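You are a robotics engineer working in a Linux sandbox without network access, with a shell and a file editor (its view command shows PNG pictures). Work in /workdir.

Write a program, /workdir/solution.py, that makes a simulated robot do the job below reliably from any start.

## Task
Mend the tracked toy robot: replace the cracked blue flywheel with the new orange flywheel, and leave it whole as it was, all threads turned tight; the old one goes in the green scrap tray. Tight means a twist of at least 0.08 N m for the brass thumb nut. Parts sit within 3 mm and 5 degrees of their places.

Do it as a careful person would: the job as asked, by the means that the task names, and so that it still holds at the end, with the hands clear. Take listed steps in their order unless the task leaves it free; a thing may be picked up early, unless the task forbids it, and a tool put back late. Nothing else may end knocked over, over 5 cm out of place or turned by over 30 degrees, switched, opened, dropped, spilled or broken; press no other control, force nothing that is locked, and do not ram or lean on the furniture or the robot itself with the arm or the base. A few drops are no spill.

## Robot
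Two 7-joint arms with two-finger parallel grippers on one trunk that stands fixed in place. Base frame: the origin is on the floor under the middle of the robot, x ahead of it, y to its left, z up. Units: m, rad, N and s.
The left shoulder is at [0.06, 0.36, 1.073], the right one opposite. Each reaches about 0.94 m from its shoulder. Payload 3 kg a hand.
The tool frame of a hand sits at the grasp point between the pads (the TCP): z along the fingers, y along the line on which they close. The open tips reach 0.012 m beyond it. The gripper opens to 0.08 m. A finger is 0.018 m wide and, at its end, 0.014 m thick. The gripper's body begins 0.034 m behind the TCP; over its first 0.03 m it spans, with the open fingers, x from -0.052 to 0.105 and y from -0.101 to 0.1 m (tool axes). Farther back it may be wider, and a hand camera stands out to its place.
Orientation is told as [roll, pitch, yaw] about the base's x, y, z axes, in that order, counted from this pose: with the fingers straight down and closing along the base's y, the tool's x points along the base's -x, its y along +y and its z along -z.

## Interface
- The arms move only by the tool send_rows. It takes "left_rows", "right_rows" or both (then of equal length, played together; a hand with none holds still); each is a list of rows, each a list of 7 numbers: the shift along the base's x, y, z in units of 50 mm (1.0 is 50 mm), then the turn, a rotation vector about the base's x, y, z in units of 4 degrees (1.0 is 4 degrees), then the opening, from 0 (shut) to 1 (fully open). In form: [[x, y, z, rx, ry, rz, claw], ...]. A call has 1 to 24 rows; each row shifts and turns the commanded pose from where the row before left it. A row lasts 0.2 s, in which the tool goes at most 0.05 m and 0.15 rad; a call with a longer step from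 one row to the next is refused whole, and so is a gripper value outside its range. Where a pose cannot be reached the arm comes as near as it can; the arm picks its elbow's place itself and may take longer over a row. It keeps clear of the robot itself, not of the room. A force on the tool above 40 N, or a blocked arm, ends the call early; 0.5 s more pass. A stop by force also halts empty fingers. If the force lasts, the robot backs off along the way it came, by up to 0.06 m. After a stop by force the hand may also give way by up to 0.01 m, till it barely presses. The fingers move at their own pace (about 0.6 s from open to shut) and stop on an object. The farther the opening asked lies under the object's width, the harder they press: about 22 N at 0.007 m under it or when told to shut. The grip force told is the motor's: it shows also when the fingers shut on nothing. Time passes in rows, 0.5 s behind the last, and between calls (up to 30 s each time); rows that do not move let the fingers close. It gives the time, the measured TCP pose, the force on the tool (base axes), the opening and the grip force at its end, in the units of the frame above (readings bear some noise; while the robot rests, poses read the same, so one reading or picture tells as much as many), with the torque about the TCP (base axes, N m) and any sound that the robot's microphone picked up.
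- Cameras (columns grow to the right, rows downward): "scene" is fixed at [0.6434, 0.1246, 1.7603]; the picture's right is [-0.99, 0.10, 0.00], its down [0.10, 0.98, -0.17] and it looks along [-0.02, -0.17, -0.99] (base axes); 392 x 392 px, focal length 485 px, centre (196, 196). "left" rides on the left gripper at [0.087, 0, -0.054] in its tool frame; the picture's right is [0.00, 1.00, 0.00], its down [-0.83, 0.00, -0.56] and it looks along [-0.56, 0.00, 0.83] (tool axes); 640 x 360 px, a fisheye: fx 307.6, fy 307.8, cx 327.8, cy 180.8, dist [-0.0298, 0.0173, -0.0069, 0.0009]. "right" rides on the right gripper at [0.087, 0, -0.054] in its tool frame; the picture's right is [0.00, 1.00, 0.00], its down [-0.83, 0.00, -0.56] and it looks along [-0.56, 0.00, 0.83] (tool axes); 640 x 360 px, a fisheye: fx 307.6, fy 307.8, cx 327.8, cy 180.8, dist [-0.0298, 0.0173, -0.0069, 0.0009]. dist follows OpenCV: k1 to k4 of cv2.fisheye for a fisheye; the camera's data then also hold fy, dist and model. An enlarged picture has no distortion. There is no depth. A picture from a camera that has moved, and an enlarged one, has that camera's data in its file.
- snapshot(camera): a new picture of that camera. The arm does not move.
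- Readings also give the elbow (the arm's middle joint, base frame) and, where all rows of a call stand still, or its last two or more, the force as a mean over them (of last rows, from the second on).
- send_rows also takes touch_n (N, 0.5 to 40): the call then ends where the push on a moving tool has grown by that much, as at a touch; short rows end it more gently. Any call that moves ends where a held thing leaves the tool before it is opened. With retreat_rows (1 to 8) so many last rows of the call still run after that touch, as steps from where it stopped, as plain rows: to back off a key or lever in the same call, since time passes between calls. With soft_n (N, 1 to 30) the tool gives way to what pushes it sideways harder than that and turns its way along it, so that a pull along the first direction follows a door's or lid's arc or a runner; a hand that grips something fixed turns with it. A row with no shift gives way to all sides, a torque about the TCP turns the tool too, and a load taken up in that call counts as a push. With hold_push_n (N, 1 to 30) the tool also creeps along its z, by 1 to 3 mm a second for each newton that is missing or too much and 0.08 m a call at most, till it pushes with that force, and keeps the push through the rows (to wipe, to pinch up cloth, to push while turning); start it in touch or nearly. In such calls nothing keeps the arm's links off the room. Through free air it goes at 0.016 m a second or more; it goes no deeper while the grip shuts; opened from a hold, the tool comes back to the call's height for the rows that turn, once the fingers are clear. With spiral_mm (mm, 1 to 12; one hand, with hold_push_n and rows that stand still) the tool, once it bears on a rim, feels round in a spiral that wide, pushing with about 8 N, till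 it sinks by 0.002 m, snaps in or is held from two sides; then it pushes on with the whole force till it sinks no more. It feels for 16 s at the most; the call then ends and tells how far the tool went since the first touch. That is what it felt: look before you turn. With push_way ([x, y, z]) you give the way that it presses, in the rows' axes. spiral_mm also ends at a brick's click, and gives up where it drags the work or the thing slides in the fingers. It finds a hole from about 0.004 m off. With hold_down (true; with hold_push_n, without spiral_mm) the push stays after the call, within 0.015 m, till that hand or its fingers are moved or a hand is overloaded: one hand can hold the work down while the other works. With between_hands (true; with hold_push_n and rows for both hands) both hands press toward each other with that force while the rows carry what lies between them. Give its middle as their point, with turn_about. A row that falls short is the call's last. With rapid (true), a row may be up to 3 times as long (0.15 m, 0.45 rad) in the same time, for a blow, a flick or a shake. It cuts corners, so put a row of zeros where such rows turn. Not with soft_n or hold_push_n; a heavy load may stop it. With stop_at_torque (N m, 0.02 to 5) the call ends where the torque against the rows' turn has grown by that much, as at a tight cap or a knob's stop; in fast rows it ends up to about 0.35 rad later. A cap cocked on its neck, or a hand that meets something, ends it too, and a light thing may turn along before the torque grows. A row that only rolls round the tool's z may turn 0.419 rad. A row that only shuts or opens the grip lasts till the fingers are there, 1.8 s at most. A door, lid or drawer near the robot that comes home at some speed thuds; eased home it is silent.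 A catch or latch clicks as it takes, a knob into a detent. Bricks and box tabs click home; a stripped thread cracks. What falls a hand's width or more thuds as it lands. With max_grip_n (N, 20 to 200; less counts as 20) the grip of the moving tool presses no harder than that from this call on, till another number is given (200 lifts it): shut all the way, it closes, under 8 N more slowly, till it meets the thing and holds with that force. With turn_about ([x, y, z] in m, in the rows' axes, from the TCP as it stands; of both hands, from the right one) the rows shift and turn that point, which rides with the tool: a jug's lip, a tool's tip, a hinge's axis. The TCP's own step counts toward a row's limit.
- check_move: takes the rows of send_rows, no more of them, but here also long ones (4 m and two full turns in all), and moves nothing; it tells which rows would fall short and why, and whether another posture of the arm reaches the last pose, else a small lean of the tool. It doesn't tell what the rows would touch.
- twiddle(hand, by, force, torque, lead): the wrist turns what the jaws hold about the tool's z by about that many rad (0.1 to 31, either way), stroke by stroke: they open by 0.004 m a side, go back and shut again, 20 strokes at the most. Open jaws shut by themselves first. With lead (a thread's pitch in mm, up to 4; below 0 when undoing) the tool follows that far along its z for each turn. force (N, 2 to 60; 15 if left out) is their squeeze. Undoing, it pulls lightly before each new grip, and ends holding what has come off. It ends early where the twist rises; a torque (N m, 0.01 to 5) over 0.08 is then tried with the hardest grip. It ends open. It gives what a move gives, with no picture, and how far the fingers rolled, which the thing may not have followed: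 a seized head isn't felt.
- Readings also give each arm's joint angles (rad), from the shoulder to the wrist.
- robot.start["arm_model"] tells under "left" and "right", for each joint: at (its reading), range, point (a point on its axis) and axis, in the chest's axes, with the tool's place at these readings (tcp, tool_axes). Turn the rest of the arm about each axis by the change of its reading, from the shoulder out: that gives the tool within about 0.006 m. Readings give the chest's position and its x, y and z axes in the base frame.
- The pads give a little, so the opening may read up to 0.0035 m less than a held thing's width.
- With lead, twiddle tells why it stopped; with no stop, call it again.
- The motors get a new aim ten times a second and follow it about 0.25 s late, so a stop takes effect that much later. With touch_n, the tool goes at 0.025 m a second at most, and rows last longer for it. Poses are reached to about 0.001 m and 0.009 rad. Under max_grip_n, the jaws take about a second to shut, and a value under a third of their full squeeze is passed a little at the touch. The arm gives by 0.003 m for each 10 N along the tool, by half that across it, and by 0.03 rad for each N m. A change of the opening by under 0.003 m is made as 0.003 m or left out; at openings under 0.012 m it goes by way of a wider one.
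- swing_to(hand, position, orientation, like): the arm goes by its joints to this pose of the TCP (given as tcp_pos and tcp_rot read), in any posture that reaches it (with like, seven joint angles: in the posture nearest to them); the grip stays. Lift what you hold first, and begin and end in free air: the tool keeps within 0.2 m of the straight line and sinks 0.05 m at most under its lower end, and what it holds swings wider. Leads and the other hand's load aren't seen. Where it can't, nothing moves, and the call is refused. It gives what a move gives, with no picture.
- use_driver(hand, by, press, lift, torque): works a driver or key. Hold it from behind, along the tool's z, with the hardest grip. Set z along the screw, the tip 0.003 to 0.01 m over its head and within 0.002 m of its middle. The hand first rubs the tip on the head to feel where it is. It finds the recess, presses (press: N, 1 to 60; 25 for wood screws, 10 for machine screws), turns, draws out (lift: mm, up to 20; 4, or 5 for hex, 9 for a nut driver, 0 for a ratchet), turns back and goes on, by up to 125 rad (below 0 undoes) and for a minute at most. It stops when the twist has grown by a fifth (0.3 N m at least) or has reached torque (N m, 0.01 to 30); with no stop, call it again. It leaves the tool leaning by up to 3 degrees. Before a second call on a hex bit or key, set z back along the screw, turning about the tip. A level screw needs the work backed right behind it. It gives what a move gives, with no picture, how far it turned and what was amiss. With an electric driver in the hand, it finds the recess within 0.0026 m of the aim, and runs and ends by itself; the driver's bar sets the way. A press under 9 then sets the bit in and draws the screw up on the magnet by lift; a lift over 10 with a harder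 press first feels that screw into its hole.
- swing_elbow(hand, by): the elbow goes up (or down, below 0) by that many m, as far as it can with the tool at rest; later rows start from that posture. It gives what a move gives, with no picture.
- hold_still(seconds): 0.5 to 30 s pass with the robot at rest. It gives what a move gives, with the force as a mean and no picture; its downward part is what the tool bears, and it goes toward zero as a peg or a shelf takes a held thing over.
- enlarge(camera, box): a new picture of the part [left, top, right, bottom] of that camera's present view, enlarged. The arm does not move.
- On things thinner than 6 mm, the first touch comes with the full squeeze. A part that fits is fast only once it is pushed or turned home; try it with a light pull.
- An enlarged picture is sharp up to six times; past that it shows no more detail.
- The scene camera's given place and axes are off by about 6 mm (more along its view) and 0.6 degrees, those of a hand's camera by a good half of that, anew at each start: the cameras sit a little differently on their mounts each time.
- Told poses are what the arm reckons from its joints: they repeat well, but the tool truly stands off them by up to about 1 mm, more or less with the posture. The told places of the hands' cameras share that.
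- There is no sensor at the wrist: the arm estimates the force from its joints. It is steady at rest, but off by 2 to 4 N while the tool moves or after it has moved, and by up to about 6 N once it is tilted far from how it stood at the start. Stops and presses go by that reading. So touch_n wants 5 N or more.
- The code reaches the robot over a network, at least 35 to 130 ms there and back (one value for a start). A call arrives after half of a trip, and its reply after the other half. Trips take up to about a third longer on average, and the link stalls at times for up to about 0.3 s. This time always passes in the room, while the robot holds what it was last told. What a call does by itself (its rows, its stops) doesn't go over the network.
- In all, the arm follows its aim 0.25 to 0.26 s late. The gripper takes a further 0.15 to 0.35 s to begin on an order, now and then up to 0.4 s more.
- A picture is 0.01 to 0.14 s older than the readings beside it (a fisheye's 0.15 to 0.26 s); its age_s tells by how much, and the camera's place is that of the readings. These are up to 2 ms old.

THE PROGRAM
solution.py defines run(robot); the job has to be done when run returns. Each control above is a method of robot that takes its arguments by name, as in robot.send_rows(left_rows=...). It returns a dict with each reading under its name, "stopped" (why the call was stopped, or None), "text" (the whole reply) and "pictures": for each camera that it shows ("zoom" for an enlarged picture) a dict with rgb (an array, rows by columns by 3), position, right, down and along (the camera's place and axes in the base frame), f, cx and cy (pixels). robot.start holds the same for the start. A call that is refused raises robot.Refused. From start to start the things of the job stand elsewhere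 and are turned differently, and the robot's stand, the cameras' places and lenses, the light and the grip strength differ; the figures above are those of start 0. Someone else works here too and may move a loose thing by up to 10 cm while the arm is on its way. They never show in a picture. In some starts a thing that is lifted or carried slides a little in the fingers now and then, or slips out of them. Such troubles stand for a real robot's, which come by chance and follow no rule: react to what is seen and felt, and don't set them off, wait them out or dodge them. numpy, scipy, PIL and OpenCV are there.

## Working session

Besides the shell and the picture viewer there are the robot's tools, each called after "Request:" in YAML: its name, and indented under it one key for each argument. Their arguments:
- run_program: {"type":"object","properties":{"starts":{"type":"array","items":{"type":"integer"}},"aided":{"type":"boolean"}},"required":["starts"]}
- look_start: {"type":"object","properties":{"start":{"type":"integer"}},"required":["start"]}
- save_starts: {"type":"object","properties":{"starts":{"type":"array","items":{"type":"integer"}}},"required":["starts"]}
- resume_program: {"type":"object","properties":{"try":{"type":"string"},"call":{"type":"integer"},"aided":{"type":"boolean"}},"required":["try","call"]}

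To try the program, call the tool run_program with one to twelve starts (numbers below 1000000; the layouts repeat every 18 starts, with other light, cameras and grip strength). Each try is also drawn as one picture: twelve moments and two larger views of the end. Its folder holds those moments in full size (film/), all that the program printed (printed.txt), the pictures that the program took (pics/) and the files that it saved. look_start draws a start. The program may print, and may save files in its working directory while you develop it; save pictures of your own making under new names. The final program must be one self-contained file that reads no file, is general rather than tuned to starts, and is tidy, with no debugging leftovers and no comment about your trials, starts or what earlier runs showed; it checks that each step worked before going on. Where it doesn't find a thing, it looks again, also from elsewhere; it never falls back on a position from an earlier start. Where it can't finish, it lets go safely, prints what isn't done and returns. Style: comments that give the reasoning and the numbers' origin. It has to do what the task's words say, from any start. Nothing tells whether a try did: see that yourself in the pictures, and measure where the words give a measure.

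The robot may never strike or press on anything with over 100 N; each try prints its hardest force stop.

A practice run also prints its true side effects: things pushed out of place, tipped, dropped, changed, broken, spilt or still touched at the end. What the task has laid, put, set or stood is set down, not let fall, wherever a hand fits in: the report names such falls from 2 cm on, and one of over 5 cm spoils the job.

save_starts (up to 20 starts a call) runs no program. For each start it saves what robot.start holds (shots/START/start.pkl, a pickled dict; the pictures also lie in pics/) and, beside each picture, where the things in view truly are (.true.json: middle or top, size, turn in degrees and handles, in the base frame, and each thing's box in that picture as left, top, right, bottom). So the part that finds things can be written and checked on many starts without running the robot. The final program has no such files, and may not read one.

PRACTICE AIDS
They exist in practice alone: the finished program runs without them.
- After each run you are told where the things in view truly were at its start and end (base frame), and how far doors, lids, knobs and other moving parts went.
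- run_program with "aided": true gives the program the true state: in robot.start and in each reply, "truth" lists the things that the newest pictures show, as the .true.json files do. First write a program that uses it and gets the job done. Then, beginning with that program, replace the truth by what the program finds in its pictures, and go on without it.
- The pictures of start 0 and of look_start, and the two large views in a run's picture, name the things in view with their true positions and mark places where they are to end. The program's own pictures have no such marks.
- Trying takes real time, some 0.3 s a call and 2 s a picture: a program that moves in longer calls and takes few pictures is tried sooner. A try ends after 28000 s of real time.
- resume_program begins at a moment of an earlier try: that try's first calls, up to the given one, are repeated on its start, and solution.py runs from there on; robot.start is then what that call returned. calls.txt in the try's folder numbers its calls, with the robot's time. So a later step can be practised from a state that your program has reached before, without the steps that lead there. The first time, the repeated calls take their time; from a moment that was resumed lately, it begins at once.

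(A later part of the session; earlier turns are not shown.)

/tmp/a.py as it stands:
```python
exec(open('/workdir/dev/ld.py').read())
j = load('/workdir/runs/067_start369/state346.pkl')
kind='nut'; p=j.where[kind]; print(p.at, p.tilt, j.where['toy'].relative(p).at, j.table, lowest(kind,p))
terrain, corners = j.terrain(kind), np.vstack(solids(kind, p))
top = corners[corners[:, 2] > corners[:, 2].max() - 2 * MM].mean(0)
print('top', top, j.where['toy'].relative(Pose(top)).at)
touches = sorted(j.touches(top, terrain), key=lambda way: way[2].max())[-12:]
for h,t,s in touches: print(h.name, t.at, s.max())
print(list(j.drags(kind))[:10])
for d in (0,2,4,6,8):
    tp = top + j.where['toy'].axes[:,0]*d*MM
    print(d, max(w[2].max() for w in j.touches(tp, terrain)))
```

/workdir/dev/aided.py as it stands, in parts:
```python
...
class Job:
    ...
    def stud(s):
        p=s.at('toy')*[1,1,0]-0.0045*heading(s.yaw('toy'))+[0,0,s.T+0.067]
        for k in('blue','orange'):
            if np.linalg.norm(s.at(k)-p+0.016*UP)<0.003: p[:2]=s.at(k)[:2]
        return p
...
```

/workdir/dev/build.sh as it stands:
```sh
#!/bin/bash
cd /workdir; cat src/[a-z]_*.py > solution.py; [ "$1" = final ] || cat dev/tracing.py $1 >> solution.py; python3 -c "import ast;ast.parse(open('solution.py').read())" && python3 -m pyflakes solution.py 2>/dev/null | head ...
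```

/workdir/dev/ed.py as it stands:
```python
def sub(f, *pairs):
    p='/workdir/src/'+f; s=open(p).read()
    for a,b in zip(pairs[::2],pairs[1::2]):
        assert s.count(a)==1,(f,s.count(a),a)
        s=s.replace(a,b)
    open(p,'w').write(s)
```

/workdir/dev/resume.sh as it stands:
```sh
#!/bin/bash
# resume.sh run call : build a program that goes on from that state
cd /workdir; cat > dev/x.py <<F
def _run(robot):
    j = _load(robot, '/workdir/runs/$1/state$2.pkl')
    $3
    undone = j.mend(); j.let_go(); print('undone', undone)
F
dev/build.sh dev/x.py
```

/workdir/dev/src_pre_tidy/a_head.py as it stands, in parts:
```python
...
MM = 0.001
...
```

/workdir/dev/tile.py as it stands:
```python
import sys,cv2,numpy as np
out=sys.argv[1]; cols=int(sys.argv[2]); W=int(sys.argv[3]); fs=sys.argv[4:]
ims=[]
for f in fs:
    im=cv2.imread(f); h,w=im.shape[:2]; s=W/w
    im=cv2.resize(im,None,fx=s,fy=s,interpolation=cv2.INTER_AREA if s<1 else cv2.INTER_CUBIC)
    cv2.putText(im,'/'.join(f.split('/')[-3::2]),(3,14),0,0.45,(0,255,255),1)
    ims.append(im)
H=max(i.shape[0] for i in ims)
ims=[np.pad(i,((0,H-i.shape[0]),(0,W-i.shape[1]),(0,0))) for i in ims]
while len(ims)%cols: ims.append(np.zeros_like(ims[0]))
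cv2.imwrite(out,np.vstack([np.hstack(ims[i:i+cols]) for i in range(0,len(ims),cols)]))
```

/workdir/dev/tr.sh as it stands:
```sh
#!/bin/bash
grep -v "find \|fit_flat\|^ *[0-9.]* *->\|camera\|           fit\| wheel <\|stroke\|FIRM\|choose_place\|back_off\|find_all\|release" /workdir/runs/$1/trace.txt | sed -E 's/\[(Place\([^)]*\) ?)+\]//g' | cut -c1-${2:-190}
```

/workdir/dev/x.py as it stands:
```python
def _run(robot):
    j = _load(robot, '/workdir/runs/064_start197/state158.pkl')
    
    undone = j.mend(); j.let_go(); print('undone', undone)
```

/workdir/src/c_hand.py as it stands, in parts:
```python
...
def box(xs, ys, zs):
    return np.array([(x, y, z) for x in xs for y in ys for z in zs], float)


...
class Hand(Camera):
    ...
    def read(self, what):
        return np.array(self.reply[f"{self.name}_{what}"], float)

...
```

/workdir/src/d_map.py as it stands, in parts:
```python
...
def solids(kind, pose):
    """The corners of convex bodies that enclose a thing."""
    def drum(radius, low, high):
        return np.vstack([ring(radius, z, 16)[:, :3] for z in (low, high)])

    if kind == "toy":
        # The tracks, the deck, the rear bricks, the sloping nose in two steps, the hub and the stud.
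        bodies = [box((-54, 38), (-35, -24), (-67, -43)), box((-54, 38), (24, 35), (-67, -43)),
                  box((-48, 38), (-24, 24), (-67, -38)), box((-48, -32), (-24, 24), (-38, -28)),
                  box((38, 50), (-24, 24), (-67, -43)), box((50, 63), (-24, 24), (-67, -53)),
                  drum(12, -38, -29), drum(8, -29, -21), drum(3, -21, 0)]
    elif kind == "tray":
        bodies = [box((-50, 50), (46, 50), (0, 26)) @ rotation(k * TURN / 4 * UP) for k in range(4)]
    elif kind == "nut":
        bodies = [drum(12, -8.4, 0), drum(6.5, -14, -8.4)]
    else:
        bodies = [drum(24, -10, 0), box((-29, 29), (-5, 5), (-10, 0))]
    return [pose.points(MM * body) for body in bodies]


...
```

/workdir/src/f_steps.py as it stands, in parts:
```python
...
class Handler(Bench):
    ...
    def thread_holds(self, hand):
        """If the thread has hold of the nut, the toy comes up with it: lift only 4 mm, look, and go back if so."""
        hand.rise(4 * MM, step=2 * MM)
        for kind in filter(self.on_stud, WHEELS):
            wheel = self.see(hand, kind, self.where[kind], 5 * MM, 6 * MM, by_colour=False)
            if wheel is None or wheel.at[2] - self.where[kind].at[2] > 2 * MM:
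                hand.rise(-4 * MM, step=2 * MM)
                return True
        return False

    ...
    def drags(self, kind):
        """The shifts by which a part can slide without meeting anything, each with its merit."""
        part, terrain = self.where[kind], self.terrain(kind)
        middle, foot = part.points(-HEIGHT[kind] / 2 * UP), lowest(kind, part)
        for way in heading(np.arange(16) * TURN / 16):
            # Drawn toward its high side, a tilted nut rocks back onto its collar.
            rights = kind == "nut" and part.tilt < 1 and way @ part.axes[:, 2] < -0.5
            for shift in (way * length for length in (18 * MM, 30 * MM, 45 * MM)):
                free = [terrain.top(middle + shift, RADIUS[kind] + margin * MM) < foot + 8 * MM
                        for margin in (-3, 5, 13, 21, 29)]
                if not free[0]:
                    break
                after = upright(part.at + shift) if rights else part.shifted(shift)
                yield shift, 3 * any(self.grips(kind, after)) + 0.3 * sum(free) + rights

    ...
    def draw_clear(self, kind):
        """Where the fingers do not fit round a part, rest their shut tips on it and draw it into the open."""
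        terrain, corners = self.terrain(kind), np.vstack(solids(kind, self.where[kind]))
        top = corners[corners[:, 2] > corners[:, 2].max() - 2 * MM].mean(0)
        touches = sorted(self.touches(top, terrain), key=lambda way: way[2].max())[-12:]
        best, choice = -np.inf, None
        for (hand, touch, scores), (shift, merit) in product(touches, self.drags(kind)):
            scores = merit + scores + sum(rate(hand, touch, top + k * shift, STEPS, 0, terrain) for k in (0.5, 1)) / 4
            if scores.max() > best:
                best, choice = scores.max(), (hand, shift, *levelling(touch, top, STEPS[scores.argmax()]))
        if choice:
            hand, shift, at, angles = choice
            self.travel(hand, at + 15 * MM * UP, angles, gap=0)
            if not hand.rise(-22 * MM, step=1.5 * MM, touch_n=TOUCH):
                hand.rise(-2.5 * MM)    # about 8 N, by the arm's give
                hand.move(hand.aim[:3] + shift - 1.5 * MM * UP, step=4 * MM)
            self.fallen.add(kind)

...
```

```bash
cd /workdir; cat > /tmp/e.py <<'EOF'
exec(open('dev/ed.py').read())
sub('d_map.py', '''        # The tracks, the deck, the rear bricks, the sloping nose in two steps, the hub and the stud.
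''', '''        # The tracks, the deck, the rear bricks, the sloping nose in four steps, the hub and the stud.
''', '''                  box((38, 50), (-24, 24), (-67, -43)), box((50, 63), (-24, 24), (-67, -53)),
''', '''                  *(box((38, 44 + 6 * k), (-24, 24), (-67, -43 - 5 * k)) for k in range(4)),
''')
sub('f_steps.py', '''        terrain, corners = self.terrain(kind), np.vstack(solids(kind, self.where[kind]))
        top = corners[corners[:, 2] > corners[:, 2].max() - 2 * MM].mean(0)
''', '''        part, terrain = self.where[kind], self.terrain(kind)
        corners = np.vstack(solids(kind, part))
        top = corners[corners[:, 2] > corners[:, 2].max() - 2 * MM].mean(0) if part.tumbled else part.at
''')
EOF
python3 /tmp/e.py; dev/build.sh; sed -i 's/^top = .*/top = p.at/' /tmp/a.py; python3 /tmp/a.py | cut -c1-200; dev/resume.sh 067_start369 346
```

```text
2069 solution.py
[0.708 0.053 0.815] 0.11713219519421883 [ 0.07   0.005 -0.053] 0.8008 0.8008
top [0.708 0.053 0.815] [ 0.07   0.005 -0.053]
left [-0.008  0.011  0.012] -0.5613757140706366
left [ 0.008 -0.011  0.012] -0.5515894319458656
left [0.008 0.011 0.012] -0.5393721271819054
left [-0.009  0.     0.012] -0.4976676416456183
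right [0.008 0.    0.012] -0.4118068043157799
right [-0.008  0.     0.012] -0.36727739511618207
left [ 0.    -0.011  0.012] -0.26559290967752736
left [0.009 0.    0.012] -0.2651209341655616
left [0.    0.011 0.012] -0.22825530199845123
left [-0.009  0.     0.012] -0.22141655778634384
left [-0.008  0.     0.012] 0.096838112961662
left [0.008 0.    0.012] 0.12407768760637627
[(array([-0.017,  0.007,  0.   ]), np.float64(3.3)), (array([-0.028,  0.011,  0.   ]), np.float64(3.3)), (array([-0.042,  0.017,  0.   ]), np.float64(3.6)), (array([-0.018,  0.   ,  0.   ]), np.float6
0 0.12407768760637627
2 1.075406015446256
4 1.0789516998966013
6 1.0859880939366005
8 1.0915244935709842
2073 solution.py
```

Request:
resume_program:
  try: "067_start369"
  call: 346

```text
start 369: the program crashed; ended at 604 s after 0 calls; force stops 1, the hardest at 47 N; side effects: none; picture: runs/068_start369/film.png
truly, at the start (base frame, m): tracked toy robot middle [0.743, 0.108, 0.833], turned -125.0 degrees; orange flywheel middle [0.692, 0.271, 0.805], turned -138.0 degrees; brass thumb nut middle [0.746, 0.112, 0.863], turned -125.0 degrees; cracked blue flywheel middle [0.746, 0.112, 0.851], turned -125.0 degrees; green scrap tray top [0.69, -0.08, 0.804], turned -87.0 degrees; green scrap tray middle [0.69, -0.08, 0.813], turned -87.0 degrees; blue score dial middle [0.903, -0.119, 0.817], turned to 0.0 degrees (shut 0.0, open 200.0); red score dial middle [0.903, -0.027, 0.817], turned to 0.0 degrees (shut 0.0, open 200.0); trophy cup middle [0.885, 0.1, 0.853], turned -100.0 degrees
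truly, at the end (base frame, m): tracked toy robot middle [0.742, 0.109, 0.833], turned -125.0 degrees; orange flywheel middle [0.745, 0.113, 0.851], turned -126.0 degrees; brass thumb nut middle [0.686, 0.007, 0.807], turned -158.0 degrees; cracked blue flywheel middle [0.711, -0.065, 0.809], turned -138.0 degrees; green scrap tray top [0.691, -0.083, 0.804], turned -87.0 degrees
truly, parts that move: blue score dial turns from 0 (shut) to 200 (open) degrees: 0 at the start, 0 to 0 on the way, 0 at the end; red score dial turns from 0 (shut) to 200 (open) degrees: 0 at the start, 0 to 0 on the way, 0 at the end; white flipper toy robot rear wheels turns from 0 (shut) to 360 (open) degrees: -0 at the start, -0 to -0 on the way, -0 at the end; grey scoop of the white robot turns from 0 (shut) to 70 (open) degrees: -0 at the start, -0 to -0 on the way, -0 at the end; white flipper toy robot front wheels turns from 0 (shut) to 360 (open) degrees: -0 at the start, -0 to -0 on the way, -0 at the end
Traceback (most recent call last):
  File "solution.py", line 1978, in <module>
    for _n in 'survey find_all calibrate take close_on try_lifting_nut lay set_aside mount remove_nut scrap_old tighten align_wheel last_look back_off release find'.split(): _wrap(Job, _n)
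                                                                                                                                                                              ~~~~~^^^^^^^^^
  File "solution.py", line 1969, in _wrap
    f = getattr(cls, name)
AttributeError: type object 'Job' has no attribute 'try_lifting_nut'
```

```bash
cd /workdir; sed -i 's/try_lifting_nut/thread_holds/' dev/tracing.py; cat dev/tracing.py; cat dev/drop.sh; dev/resume.sh 067_start375 248 "
    _il = Job.inspect_load
    def il(self, hand):
        p = _il(self, hand)
        return p.shifted(0.004 * UP) if hand.load == 'nut' and abs(p.at[2] - 0.877) < 0.004 else p
    Job.inspect_load = il"
```

```text
# ======================= development tracing (not part of the final program) =======================
import json as _json, pickle as _pickle, time as _time, traceback as _tb
_T = {'f': None, 'n': 0, 'job': None, 'depth': 0}
np.set_printoptions(precision=4, suppress=True, linewidth=200)
def _log(*a):
    j = _T['job']; t = max(float(h.reply['time_s']) for h in j.hands) if j else 0
    _T['f'].write(f"{t:6.1f} " + '  ' * _T['depth'] + ' '.join(str(x) for x in a) + '\n'); _T['f'].flush()
def _fmt(x):
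    if isinstance(x, Pose): return f"<{np.round(x.at,4).tolist()} yaw {np.degrees(x.yaw):.1f} tilt {np.degrees(x.tilt):.1f} s {x.share:.2f}>"
    if isinstance(x, Camera): return x.name
    if isinstance(x, View): return f"pic{getattr(x,'n','')}"
    if isinstance(x, Grip): return f"Grip({x.hand.name} lean {np.arcsin(x.held.axes[0,2]):.2f} yaw {x.yaw:.2f} w {x.width:.3f})"
    if isinstance(x, Place): return f"Place({np.round(x.top,3).tolist()})"
    if isinstance(x, (list, tuple)): return '[' + ' '.join(_fmt(y) for y in x[:3 if x and not isinstance(x[0], float) else 30]) + ']'
    if isinstance(x, float): return f"{x:.4f}"
    if isinstance(x, np.ndarray): return str(np.round(x, 4).tolist())
    return str(x)[:40]
def _wrap(cls, name, enter=True):
    f = getattr(cls, name)
    def g(self, *a, **k):
        if enter: _log(name, *map(_fmt, a)); _T['depth'] += 1
        try: r = f(self, *a, **k)
        finally: _T['depth'] -= enter
        if not enter: _log(name, *map(_fmt, a[:2]), '->', _fmt(r))
        elif r is not None: _log('  ->', _fmt(r))
        return r
    setattr(cls, name, g)
for _n in 'survey find_all calibrate take close_on thread_holds lay set_aside mount remove_nut scrap_old tighten align_wheel last_look back_off release find'.split(): _wrap(Job, _n)
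for _n in 'choose_grip choose_place over_nut nut_rise lower_onto inspect_stud lug_error'.split(): _wrap(Job, _n, False)
for _n in 'loosen straighten_toy spin turn_over extend_map look_closely draw_clear'.split(): _wrap(Job, _n)
_stroke = Job.stroke
def _s(self, start, turn, press):
    _T.update(stroking=True, st=[]); r = _stroke(self, start, turn, press); _T['stroking'] = False
    if abs(turn) < 0.5 or press < 0: _log(f'stroke {np.degrees(start):.0f} {np.degrees(turn):.0f} press {press*1000:.1f} F {r:.0f}', *_T['st'][:2])
    return r
Job.stroke = _s
_firm = Job.firm_strokes
def _fs(self, arc, way):
    for m, d in _firm(self, arc, way):
        _log(f'FIRM moved {m} dragged {np.degrees(d):.1f}'); yield m, d
Job.firm_strokes = _fs
def _wrapfit(name):
    f = globals()[name]
    def g(view, model, guess, *a, **k):
        r = f(view, model, guess, *a, **k)
        if k.get('lean') != 0.2: _log(name, _fmt(view), model.edges.__name__[:-6], _fmt(r), 'off', np.round((r.at - guess.at) * 1000, 1).tolist())
        return r
    globals()[name] = g
_wrapfit('fit'); _wrapfit('fit_flat')
_ft = fit_tumbled
def fit_tumbled(view, kind, *a):
    t = _time.time(); _T['depth'] += 3; r = _ft(view, kind, *a); _T['depth'] -= 3; _log('TUMBLED', _fmt(view), kind, _fmt(r), f'{_time.time()-t:.1f}s'); return r
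_cc = correct_camera
def correct_camera(s, level):
    r = _cc(s, level); _log('camera', np.round(r[0][:3] * 1000, 1), np.round(np.degrees(r[0][3:]), 2), r[1], f'misfit {r[2]:.1f}', level); return r
def _wrappic(name):
    f = getattr(Camera, name)
    def g(self, *a):
        v = f(self, *a)
        if v is None: _log('not in view'); return v
        _T['n'] += 1; v.n = _T['n']; cv2.imwrite(f'p{v.n:03d}.png', v.rgb[..., ::-1]); j = _T['job']
        e = dict(n=v.n, camera=self.name, how=name, cam={k: x for k, x in v.picture.items() if k != 'rgb'}, fix=v.fix, where={k: (p.at, p.axes) for k, p in j.where.items()}, table=j.table,
                 read={k: x for k, x in getattr(self,'reply',{}).items() if k.startswith(self.name)})
        with open('pics.pkl', 'ab') as o: _pickle.dump(e, o)
        return v
    setattr(Camera, name, g)
_wrappic('wide'); _wrappic('close')
_follow = Hand.follow
def _f(self, w, *a, **k):
    r = _follow(self, w, *a, **k)
    tr = {t['name']: t for t in self.reply.get('truth', []) if 'centre' in t}
    if tr and _T.get('stroking'):
        n, t = tr.get('brass thumb nut'), tr.get('tracked toy robot')
        if n and t: _T['st'].append(f"[n{wrap(n['yaw']-t['yaw'],360):.0f} t{t['yaw']:.0f} M{self.read('moment')[2]:.2f}]")
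    if not r: _log('STOP', self.name, str(self.reply['stopped'])[:75] if self.reply['stopped'] else ('SHORT', [l[20:] for l in self.reply['text'].split(chr(10)) if ' hand ' in l], self.read('joint angles')), 'goal', np.array(w)[-1], 'at', self.pose.at, 'F', self.read('force'), 'gap', self.read('finger_gap'))
    return r
Hand.follow = _f
_unw = Hand.unwind
def _u(self):
    q = self.read('joint angles'); _unw(self)
    if abs(q[2]) > 0.3: _log('UNWIND', self.name, q[:3], self.read('joint angles')[:3], self.reply['stopped'])
Hand.unwind = _u
_carve = Clutter.carve
def _c(self, view, where, table):
    _carve(self, view, where, table); t = Terrain(self, where, table).heights
    cv2.imwrite('map.png', cv2.applyColorMap((np.sqrt(t / 0.2) * 255).clip(0, 255).astype(np.uint8), cv2.COLORMAP_TURBO)[::-1])
Clutter.carve = _c
_init = Job.__init__
def _i(self, robot): _init(self, robot); _T['job'] = self
Job.__init__ = _i
_print = print
def print(*a): _log('PRINT', *a); _print(*a)
class _Rb:
    def __init__(s, r): s.r, s.calls = r, 0; s.start, s.Refused = r.start, r.Refused
    def __getattr__(s, k):
        f = getattr(s.r, k)
        def g(**a): s.calls += 1; s.last = f(**a); return s.last
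        return g
def _dump(j):
    d = {k: v for k, v in j.__dict__.items() if k not in ('robot', 'scene', 'hands', 'worker', 'where', 'clutter', 'missed')}
    def cam(c): return {k: ((v.at, v.axes, 'P') if isinstance(v, Pose) else v) for k, v in c.__dict__.items() if k != 'robot'}
    for c in j.hands: c.reply = {k: v for k, v in c.reply.items() if k != 'pictures'}
    import gzip; _pickle.dump((d, [cam(c) for c in (j.scene, *j.hands)], j.hands.index(j.worker), {k: (p.at, p.axes) for k, p in j.where.items()}, j.clutter.__dict__), gzip.open(f'state{j.robot.calls}.pkl', 'wb', 1)); _log('STATE', j.robot.calls)
def _load(robot, path):
    import gzip; d, cams, w, where, cl = _pickle.load(gzip.open(path)); j = Job.__new__(Job); j.missed = []; j.__dict__.update(d); j.robot = robot; objs = []
    for cls, c in zip((Camera, Hand, Hand), cams):
        o = cls.__new__(cls); o.__dict__.update({k: (Pose(*v[:2]) if isinstance(v, tuple) and v[-1] == 'P' else v) for k, v in c.items()}); o.robot = robot; objs.append(o)
    j.scene, j.hands = objs[0], objs[1:]; j.worker = j.hands[w]; j.where = {k: Pose(*v) for k, v in where.items()}; j.clutter = Clutter.__new__(Clutter); j.clutter.__dict__.update(cl); _T['job'] = j; return j
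_ns = Job.next_step
def _n2(self):
    if self.worker and self.worker.calibrated and not self.unsure: _dump(self)
    return _ns(self)
Job.next_step = _n2
_run = run
def run(robot):
    _T.update(f=open('trace.txt', 'w'), n=0, depth=0, job=None); t0 = _time.time()
    try: _run(_Rb(robot))
    except Exception: print(_tb.format_exc()[-900:])
    _log('END pictures', _T['n'], 'real', round(_time.time() - t0))
#!/bin/bash
# drop.sh run call kind "list of argument tuples"
cd /workdir; cat dev/xbase2.py dev/xbase3.py > dev/x.py; cat >> dev/x.py <<F
def _run(robot):
    j = _load(robot, '/workdir/runs/$1/state$2.pkl')
    if not _level(j, '$3'): return
    for a in $4:
        _dropat(j, '$3', *a)
        if not _level(j, '$3'): break
F
dev/build.sh dev/x.py
2078 solution.py
```

Request:
resume_program:
  try: "067_start375"
  call: 248

```text
start 375: the program ran to its end; ended at 549 s after 119 calls; force stops 0; side effects: none; picture: runs/069_start375/film.png
truly, at the start (base frame, m): tracked toy robot middle [0.745, 0.02, 0.833], turned -80.0 degrees; orange flywheel middle [0.722, 0.163, 0.805], turned 115.0 degrees; brass thumb nut middle [0.744, 0.024, 0.863], turned -80.0 degrees; cracked blue flywheel middle [0.744, 0.024, 0.851], turned -80.0 degrees; green scrap tray top [0.79, -0.13, 0.804], turned -87.0 degrees; green scrap tray middle [0.79, -0.13, 0.813], turned -87.0 degrees
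truly, at the end (base frame, m): tracked toy robot middle [0.745, 0.018, 0.833], turned -87.0 degrees; orange flywheel middle [0.745, 0.023, 0.851], turned 93.0 degrees; brass thumb nut middle [0.744, 0.023, 0.863], turned -61.0 degrees; cracked blue flywheel middle [0.789, -0.129, 0.809], turned -98.0 degrees; green scrap tray top [0.79, -0.13, 0.804], turned -87.0 degrees
truly, parts that move: red score dial turns from 0 (shut) to 200 (open) degrees: 0 at the start, 0 to 0 on the way, 0 at the end; blue score dial turns from 0 (shut) to 200 (open) degrees: 0 at the start, 0 to 0 on the way, 0 at the end; white flipper toy robot rear wheels turns from 0 (shut) to 360 (open) degrees: -0 at the start, -0 to -0 on the way, -0 at the end; white flipper toy robot front wheels turns from 0 (shut) to 360 (open) degrees: -0 at the start, -0 to -0 on the way, -0 at the end; grey scoop of the white robot turns from 0 (shut) to 70 (open) degrees: -0 at the start, -0 to -0 on the way, -0 at the end
undone None
```

```bash
cd /workdir; grep -v "find \|fit_flat" runs/069_start375/trace.txt | cut -c1-200 | head -40; dev/tr.sh 067_start376 200 | grep -n -B12 -A6 "not seen between" | cut -c1-220; dev/tr.sh 067_start372 200 | grep -B14 -A6 "enough sides"
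```

```text
 384.6 STATE 0
 384.6 mount nut
 384.6   take nut [Place([0.744, 0.024, 0.87])]
 384.6     look_closely nut
 392.0       fit pic1 nut <[0.7799, 0.0886, 0.8144] yaw -7.5 tilt 0.2 s 0.92> off [-0.4, 0.3, -0.4]
 392.0     choose_grip nut [Place([0.744, 0.024, 0.87])] -> Grip(left lean 0.00 yaw 0.48 w 0.024)
 392.0     close_on nut Grip(left lean 0.00 yaw 0.48 w 0.024)
 395.5       fit pic2 nut <[0.78, 0.0887, 0.8143] yaw -7.5 tilt 0.1 s 0.89> off [0.1, 0.1, -0.1]
 399.0       fit pic3 nut <[0.7798, 0.0889, 0.8143] yaw -7.4 tilt 0.3 s 0.44> off [-0.1, 0.2, -0.1]
 401.6     fit pic4 nut <[0.7795, 0.0892, 0.8219] yaw -7.9 tilt 0.3 s 0.73> off [-0.4, 0.5, -0.6]
 401.6     -> left
 401.6   choose_place left [Place([0.744, 0.024, 0.87])] -> [Place([0.744, 0.024, 0.871]) 0.4793]
 405.3   fit pic5 wheel <[0.7438, 0.0233, 0.8559] yaw 105.5 tilt 0.0 s 0.91> off [-0.5, -0.5, 0.3]
 405.3   inspect_stud left -> [0.7434, 0.0233, 0.8669]
 405.3   fit pic6 nut <[0.7439, 0.0243, 0.9037] yaw -7.9 tilt 0.2 s 0.96> off [0.5, 0.0, -0.3]
 408.3   fit pic7 nut <[0.7434, 0.0233, 0.877] yaw -7.9 tilt 0.2 s 0.93> off [-0.0, 0.0, 0.1]
 408.3   thread_holds left
 409.7     fit pic8 wheel <[0.7438, 0.0233, 0.8559] yaw 105.5 tilt 0.1 s 0.89> off [0.0, -0.0, -0.1]
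 409.7     -> False
 411.3   choose_place left [Place([0.743, 0.023, 0.87])] -> [Place([0.743, 0.023, 0.871]) 0.4793]
 412.6   fit pic9 wheel <[0.7439, 0.0232, 0.8567] yaw 105.6 tilt 0.0 s 0.91> off [0.1, -0.0, 0.8]
 412.6   inspect_stud left -> [0.7435, 0.0233, 0.8677]
 412.6   fit pic10 nut <[0.7434, 0.0233, 0.9038] yaw -7.9 tilt 0.2 s 0.96> off [0.3, 0.0, 0.3]
 415.6   fit pic11 nut <[0.743, 0.0234, 0.8765] yaw -8.0 tilt 0.2 s 0.93> off [-0.2, 0.1, -0.2]
 415.6   thread_holds left
 417.0     fit pic12 wheel <[0.7434, 0.0234, 0.8597] yaw 105.8 tilt 0.5 s 0.86> off [-0.5, 0.2, 2.9]
 418.4     -> True
 419.9   STOP left stopped in row 5 (left hand): the force on the tool changed by as much as w goal [0.7431 0.0231 0.8695 0.0057 0.0046 0.4793 0.    ] at [0.7428 0.0232 0.8776] F [-0.5 -0.1  0.4] gap 
 419.9   lower_onto left [0.7435, 0.0233, 0.8761] -> True
 419.9   release left
 422.4   fit pic13 nut <[0.7426, 0.0234, 0.8759] yaw -7.8 tilt 0.3 s 0.93> off [-0.4, -0.1, -0.3]
 422.4 STATE 33
 422.4 tighten
 427.1   over_nut -> [-3.7080 1.0420]
 427.1   fit pic14 nut <[0.7429, 0.0233, 0.8764] yaw -7.9 tilt 0.1 s 0.85> off [0.3, -0.0, 0.5]
 427.1   fit pic14 wheel <[0.7433, 0.0232, 0.856] yaw 106.4 tilt 0.1 s 0.89> off [-0.6, 0.1, -0.7]
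 427.1   nut_rise -> 0.0063
 427.1   spin [-3.7080 1.0420] -1.8500
 450.8   fit pic15 nut <[0.7436, 0.0228, 0.8742] yaw -14.1 tilt 0.1 s 0.85> off [0.7, -0.6, -0.4]
 450.8   fit pic15 wheel <[0.7438, 0.0227, 0.8557] yaw 106.7 tilt 0.2 s 0.92> off [-0.2, 0.0, -0.3]
62- 242.9     look_closely nut
63- 248.6       fit pic59 nut <[0.6147, 0.0485, 0.8119] yaw -4.1 tilt 3.2 s 0.43> off [-1.1, -1.3, -3.1]
64- 248.6       TUMBLED pic59 nut <[0.6158, 0.0496, 0.8009] yaw -3.7 tilt 179.6 s 0.80> 3.5s
65- 248.6     choose_grip nut  -> Grip(left lean 0.00 yaw -0.68 w 0.024)
66- 248.6     close_on nut Grip(left lean 0.00 yaw -0.68 w 0.024)
67- 255.7       fit pic60 nut <[0.6158, 0.0501, 0.8005] yaw -3.8 tilt 179.8 s 0.74> off [-0.0, 0.5, -0.4]
68- 255.7       TUMBLED pic60 nut <[0.6158, 0.0501, 0.8005] yaw -3.7 tilt 179.8 s 0.75> 4.9s
69- 263.0       fit pic61 nut <[0.612, 0.0454, 0.7887] yaw -3.9 tilt 179.8 s 0.05> off [-3.8, -4.7, -12.0]
70- 263.0       TUMBLED pic61 nut <[0.6119, 0.0551, 0.7913] yaw -115.8 tilt 162.5 s 0.00> 3.9s
71- 269.5     fit pic62 nut <[0.6137, 0.0498, 0.8136] yaw -5.6 tilt 177.8 s 0.08> off [-1.6, -0.5, 4.7]
72- 269.5     fit pic62 nut <[0.6128, 0.0456, 0.8165] yaw -7.5 tilt 164.6 s 0.09> off [-2.6, -4.7, 7.6]
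73- 269.5     fit pic62 nut <[0.6087, 0.0475, 0.8191] yaw -7.0 tilt 163.0 s 0.09> off [-6.7, -2.8, 10.2]
74: 270.9 PRINT Trying to put the nut back on: the thumb nut is not seen between the fingers.
75- 270.9 STATE 160
76- 270.9 mount nut
77- 270.9   take nut 
78- 270.9   set_aside nut
79- 270.9     take nut 
80- 270.9     turn_over left
 223.1       TUMBLED pic48 old <[0.6507, -0.0703, 0.8215] yaw -79.9 tilt 35.8 s 0.31> 1.2s
 228.1       TUMBLED pic49 old <[0.6534, -0.0776, 0.8352] yaw 19.0 tilt 48.2 s 0.37> 1.6s
 233.0       TUMBLED pic50 old <[0.6505, -0.0709, 0.8213] yaw 16.9 tilt 32.3 s 0.81> 2.1s
 233.0     choose_grip old  -> Grip(right lean 0.00 yaw 1.28 w 0.048)
 233.0     close_on old Grip(right lean 0.00 yaw 1.28 w 0.048)
 244.3   lay right 
 253.5     STOP right stopped in row 7 (right hand): the force on the tool changed by as much as  goal [ 0.6458 -0.1782  0.8134  0.0254  0.556   0.9027  0.    ] at [ 0.6465 -0.178   0.8212] F [0.1 0.3
 253.5     lower_onto right [0.6431, -0.1807, 0.8196] -> True
 256.2 STATE 149
 256.2 mount new 3.1422
 256.2   take new 
 256.2     choose_grip new  -> Grip(left lean 0.00 yaw -2.80 w 0.048)
 256.2     calibrate left new
 262.0       UNWIND right [ 0.384 -0.754 -0.478] [-0.19  -0.665  0.014] None
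 295.7 PRINT Trying to put on the new wheel: the orange flywheel could not be seen from enough sides.
 303.7     fit pic72 nut <[0.6523, 0.0826, 0.8168] yaw -11.6 tilt 2.5 s 0.63> off [-0.3, -0.2, 2.0]
 303.7 STATE 182
 303.7 mount new 3.1422
 303.7   take new 
 303.7     choose_grip new  -> None
 303.7   set_aside new
```

```bash
cd /workdir; sed -i 's/lift only 4 mm, look/lift only 5 mm, look/; s/        hand.rise(4 \* MM, step=2 \* MM)/        hand.rise(5 * MM, step=2 * MM)/; s/hand.rise(-4 \* MM, step=2 \* MM)/hand.rise(-5 * MM, step=2 * MM)/' src/f_steps.py; grep -n -A10 "def thread_holds" src/f_steps.py; awk '$1>=256 && $1<=345' runs/067_start372/trace.txt | grep -v "fit_flat" | cut -c1-170 | head -70; python3 dev/tile.py /tmp/t.png 4 330 runs/067_start376/p059.png runs/067_start376/p060.png runs/067_start376/p061.png runs/067_start376/p062.png
```

```text
154:    def thread_holds(self, hand):
155-        """If the thread has hold of the nut, the toy comes up with it: lift only 5 mm, look, and go back if so."""
156-        hand.rise(5 * MM, step=2 * MM)
157-        for kind in filter(self.on_stud, WHEELS):
158-            wheel = self.see(hand, kind, self.where[kind], 5 * MM, 6 * MM, by_colour=False)
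159-            if wheel is None or wheel.at[2] - self.where[kind].at[2] > 2 * MM:
160-                hand.rise(-5 * MM, step=2 * MM)
161-                return True
162-        return False
163-
164-    def inspect_load(self, hand):
 256.2     fit pic56 wheel <[0.647, -0.1811, 0.8143] yaw 2.0 tilt 0.1 s 0.90> off [3.2, -0.7, -5.0]
 256.2 STATE 149
 256.2 mount new 3.1422
 256.2   take new [Place([0.687, -0.009, 0.856])]
 256.2     choose_grip new [Place([0.687, -0.009, 0.856])] -> Grip(left lean 0.00 yaw -2.80 w 0.048)
 256.2     calibrate left new
 262.0       UNWIND right [ 0.384 -0.754 -0.478] [-0.19  -0.665  0.014] None
 268.6       fit pic58 wheel <[0.7281, 0.1353, 0.808] yaw -6.7 tilt 0.3 s 0.89> off [-2.6, -1.8, -2.7]
 268.6       camera [-0.   1.3 -1.9] [0.05 0.04 0.03] [0.7283 0.135  0.8105] misfit 0.5 0.8105
 272.8       fit pic60 wheel <[0.7339, 0.1352, 0.8091] yaw -5.9 tilt 0.2 s 0.90> off [5.6, 0.1, -1.4]
 272.8       camera [-2.5 -0.1 -3.7] [0.07 0.01 0.07] [0.7311 0.1376 0.8105] misfit 0.5 0.8105
 276.9       fit pic62 wheel <[0.7307, 0.1386, 0.8096] yaw -7.0 tilt 0.3 s 0.88> off [-0.4, 1.0, -0.9]
 276.9       camera [-2.7 -0.2 -3.9] [ 0.03 -0.02  0.06] [0.7308 0.1379 0.8105] misfit 0.5 0.8105
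 280.9       fit pic64 wheel <[0.7307, 0.1382, 0.8105] yaw -5.7 tilt 0.3 s 0.88> off [-0.1, 0.2, 0.0]
 280.9       camera [-2.6 -0.1 -3.9] [ 0.05 -0.05  0.03] [0.7308 0.138  0.8105] misfit 0.5 0.8105
 283.8       fit pic65 wheel <[0.7341, 0.1471, 0.8178] yaw 25.5 tilt 2.2 s 0.18> off [3.3, 9.1, 7.3]
 287.7       fit pic66 wheel <[0.7166, 0.1314, 0.8169] yaw 40.4 tilt 0.9 s 0.14> off [-14.1, -6.6, 6.4]
 291.7       fit pic67 wheel <[0.731, 0.143, 0.8054] yaw 53.0 tilt 0.4 s 0.12> off [0.2, 5.0, -5.1]
 295.7       fit pic68 wheel <[0.7304, 0.128, 0.81] yaw -45.8 tilt 0.4 s 0.14> off [-0.4, -10.0, -0.5]
 295.7 PRINT Trying to put on the new wheel: the orange flywheel could not be seen from enough sides.
 295.7 back_off
 297.5 find_all
 303.7   find toy pic69
 303.7     -> <[0.6866, -0.0095, 0.8674] yaw -150.7 tilt 0.0 s 0.98>
 303.7   find tray pic69
 303.7     -> <[0.6478, -0.1831, 0.8009] yaw 3.8 tilt 0.0 s 1.00>
 303.7   find nut pic69
 303.7     fit pic72 nut <[0.6523, 0.0826, 0.8168] yaw -11.6 tilt 2.5 s 0.63> off [-0.3, -0.2, 2.0]
 303.7     -> <[0.6523, 0.0826, 0.8168] yaw -11.6 tilt 2.5 s 0.63>
 303.7   find old pic69
 303.7     fit pic73 wheel <[0.6493, -0.181, 0.8125] yaw 3.1 tilt 0.5 s 0.94> off [2.3, 0.1, -1.8]
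 303.7     -> <[0.6493, -0.181, 0.8125] yaw 3.1 tilt 0.5 s 0.94>
 303.7   find new pic69
 303.7     fit pic74 wheel <[0.7292, 0.1279, 0.8083] yaw 57.4 tilt 0.5 s 0.09> off [-1.5, -10.1, -2.2]
 303.7     fit pic75 wheel <[0.7858, 0.0621, 0.8083] yaw -23.5 tilt 0.3 s 0.92> off [7.3, 3.6, -27.2]
 303.7     -> <[0.7858, 0.0621, 0.8083] yaw -23.5 tilt 0.3 s 0.92>
 303.7   -> pic69
 303.7 STATE 182
 303.7 mount new 3.1422
 303.7   take new [Place([0.687, -0.009, 0.856])]
 303.7     choose_grip new [Place([0.687, -0.009, 0.856])] -> None
 303.7   set_aside new
 303.7     take new [Place([0.608, 0.114, 0.81]) Place([0.608, 0.204, 0.81]) Place([0.623, 0.144, 0.81])]
 303.7       choose_grip new [Place([0.608, 0.114, 0.81]) Place([0.608, 0.204, 0.81]) Place([0.623, 0.144, 0.81])] -> Grip(left lean -0.40 yaw -1.02 w 0.048)
 303.7       calibrate left new
 314.0         fit pic77 wheel <[0.7842, 0.0616, 0.8107] yaw -25.4 tilt 0.3 s 0.75> off [-0.9, -0.3, 0.1]
 314.0         camera [ 0.   1.5 -2.1] [0.05 0.04 0.03] [0.7805 0.0608 0.8105] misfit 0.4 0.8105
 318.3         fit pic79 wheel <[0.7853, 0.0578, 0.8102] yaw -25.3 tilt 0.2 s 0.90> off [4.8, -2.9, -0.3]
 318.3         camera [-2.7  0.  -3.4] [0.07 0.01 0.08] [0.7841 0.0615 0.8105] misfit 0.4 0.8105
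 322.3         fit pic81 wheel <[0.785, 0.0616, 0.8095] yaw -24.8 tilt 0.2 s 0.83> off [0.8, 0.1, -1.0]
 322.3         camera [-2.9 -0.3 -3.8] [0.03 0.01 0.07] [0.7844 0.0616 0.8105] misfit 0.4 0.8105
 326.4         fit pic83 wheel <[0.7847, 0.0622, 0.8099] yaw -23.7 tilt 0.5 s 0.90> off [0.3, 0.6, -0.6]
 326.4         camera [-2.7 -0.3 -4. ] [ 0.03 -0.04  0.02] [0.7845 0.0618 0.8105] misfit 0.7 0.8105
 329.3         fit pic84 wheel <[0.7844, 0.0619, 0.8103] yaw -24.8 tilt 0.4 s 0.85> off [-0.1, 0.1, -0.2]
 329.3         camera [-2.4 -0.1 -4. ] [ 0.05 -0.1  -0.04] [0.7845 0.0618 0.8105] misfit 0.7 0.8105
 333.2         fit pic85 wheel <[0.7853, 0.0619, 0.81] yaw -24.6 tilt 0.2 s 0.88> off [0.9, 0.0, -0.5]
 333.2         camera [-2.8 -0.4 -4.2] [-0.   -0.06 -0.04] [0.7847 0.0618 0.8105] misfit 0.8 0.8105
 337.1         fit pic86 wheel <[0.7849, 0.0614, 0.8104] yaw -24.0 tilt 0.3 s 0.90> off [0.2, -0.3, -0.1]
 337.1         camera [-3.  -0.3 -4.2] [ 0.02 -0.02 -0.01] [0.7847 0.0617 0.8105] misfit 0.9 0.8105
 341.0         fit pic87 wheel <[0.7845, 0.0617, 0.8096] yaw -23.9 tilt 0.2 s 0.40> off [-0.2, 0.0, -0.9]
 341.0       choose_grip new [Place([0.608, 0.114, 0.81]) Place([0.608, 0.204, 0.81]) Place([0.623, 0.144, 0.81])] -> Grip(left lean -0.40 yaw -1.03 w 0.048)
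 341.0       close_on new Grip(left lean -0.40 yaw -1.03 w 0.048)
```

View /tmp/t.png

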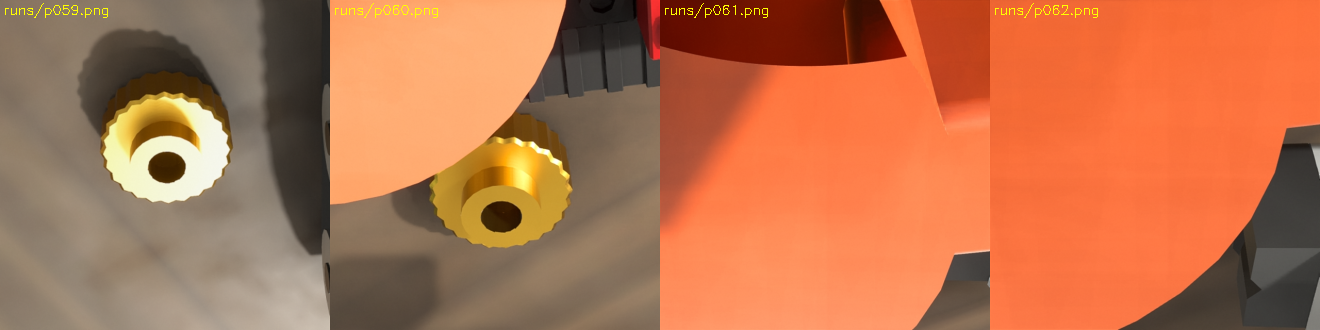

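```bash
cd /workdir; cat > /tmp/e.py <<'EOF'
exec(open('dev/ed.py').read())
sub('f_steps.py', '''                step()
            except''', '''                step()
                if step == self.look_again:     # searches count only while they fail
                    del tries[name]
            except''')
EOF
python3 /tmp/e.py; awk 'length>120' src/*.py; dev/build.sh
```

```text
2071 solution.py
```

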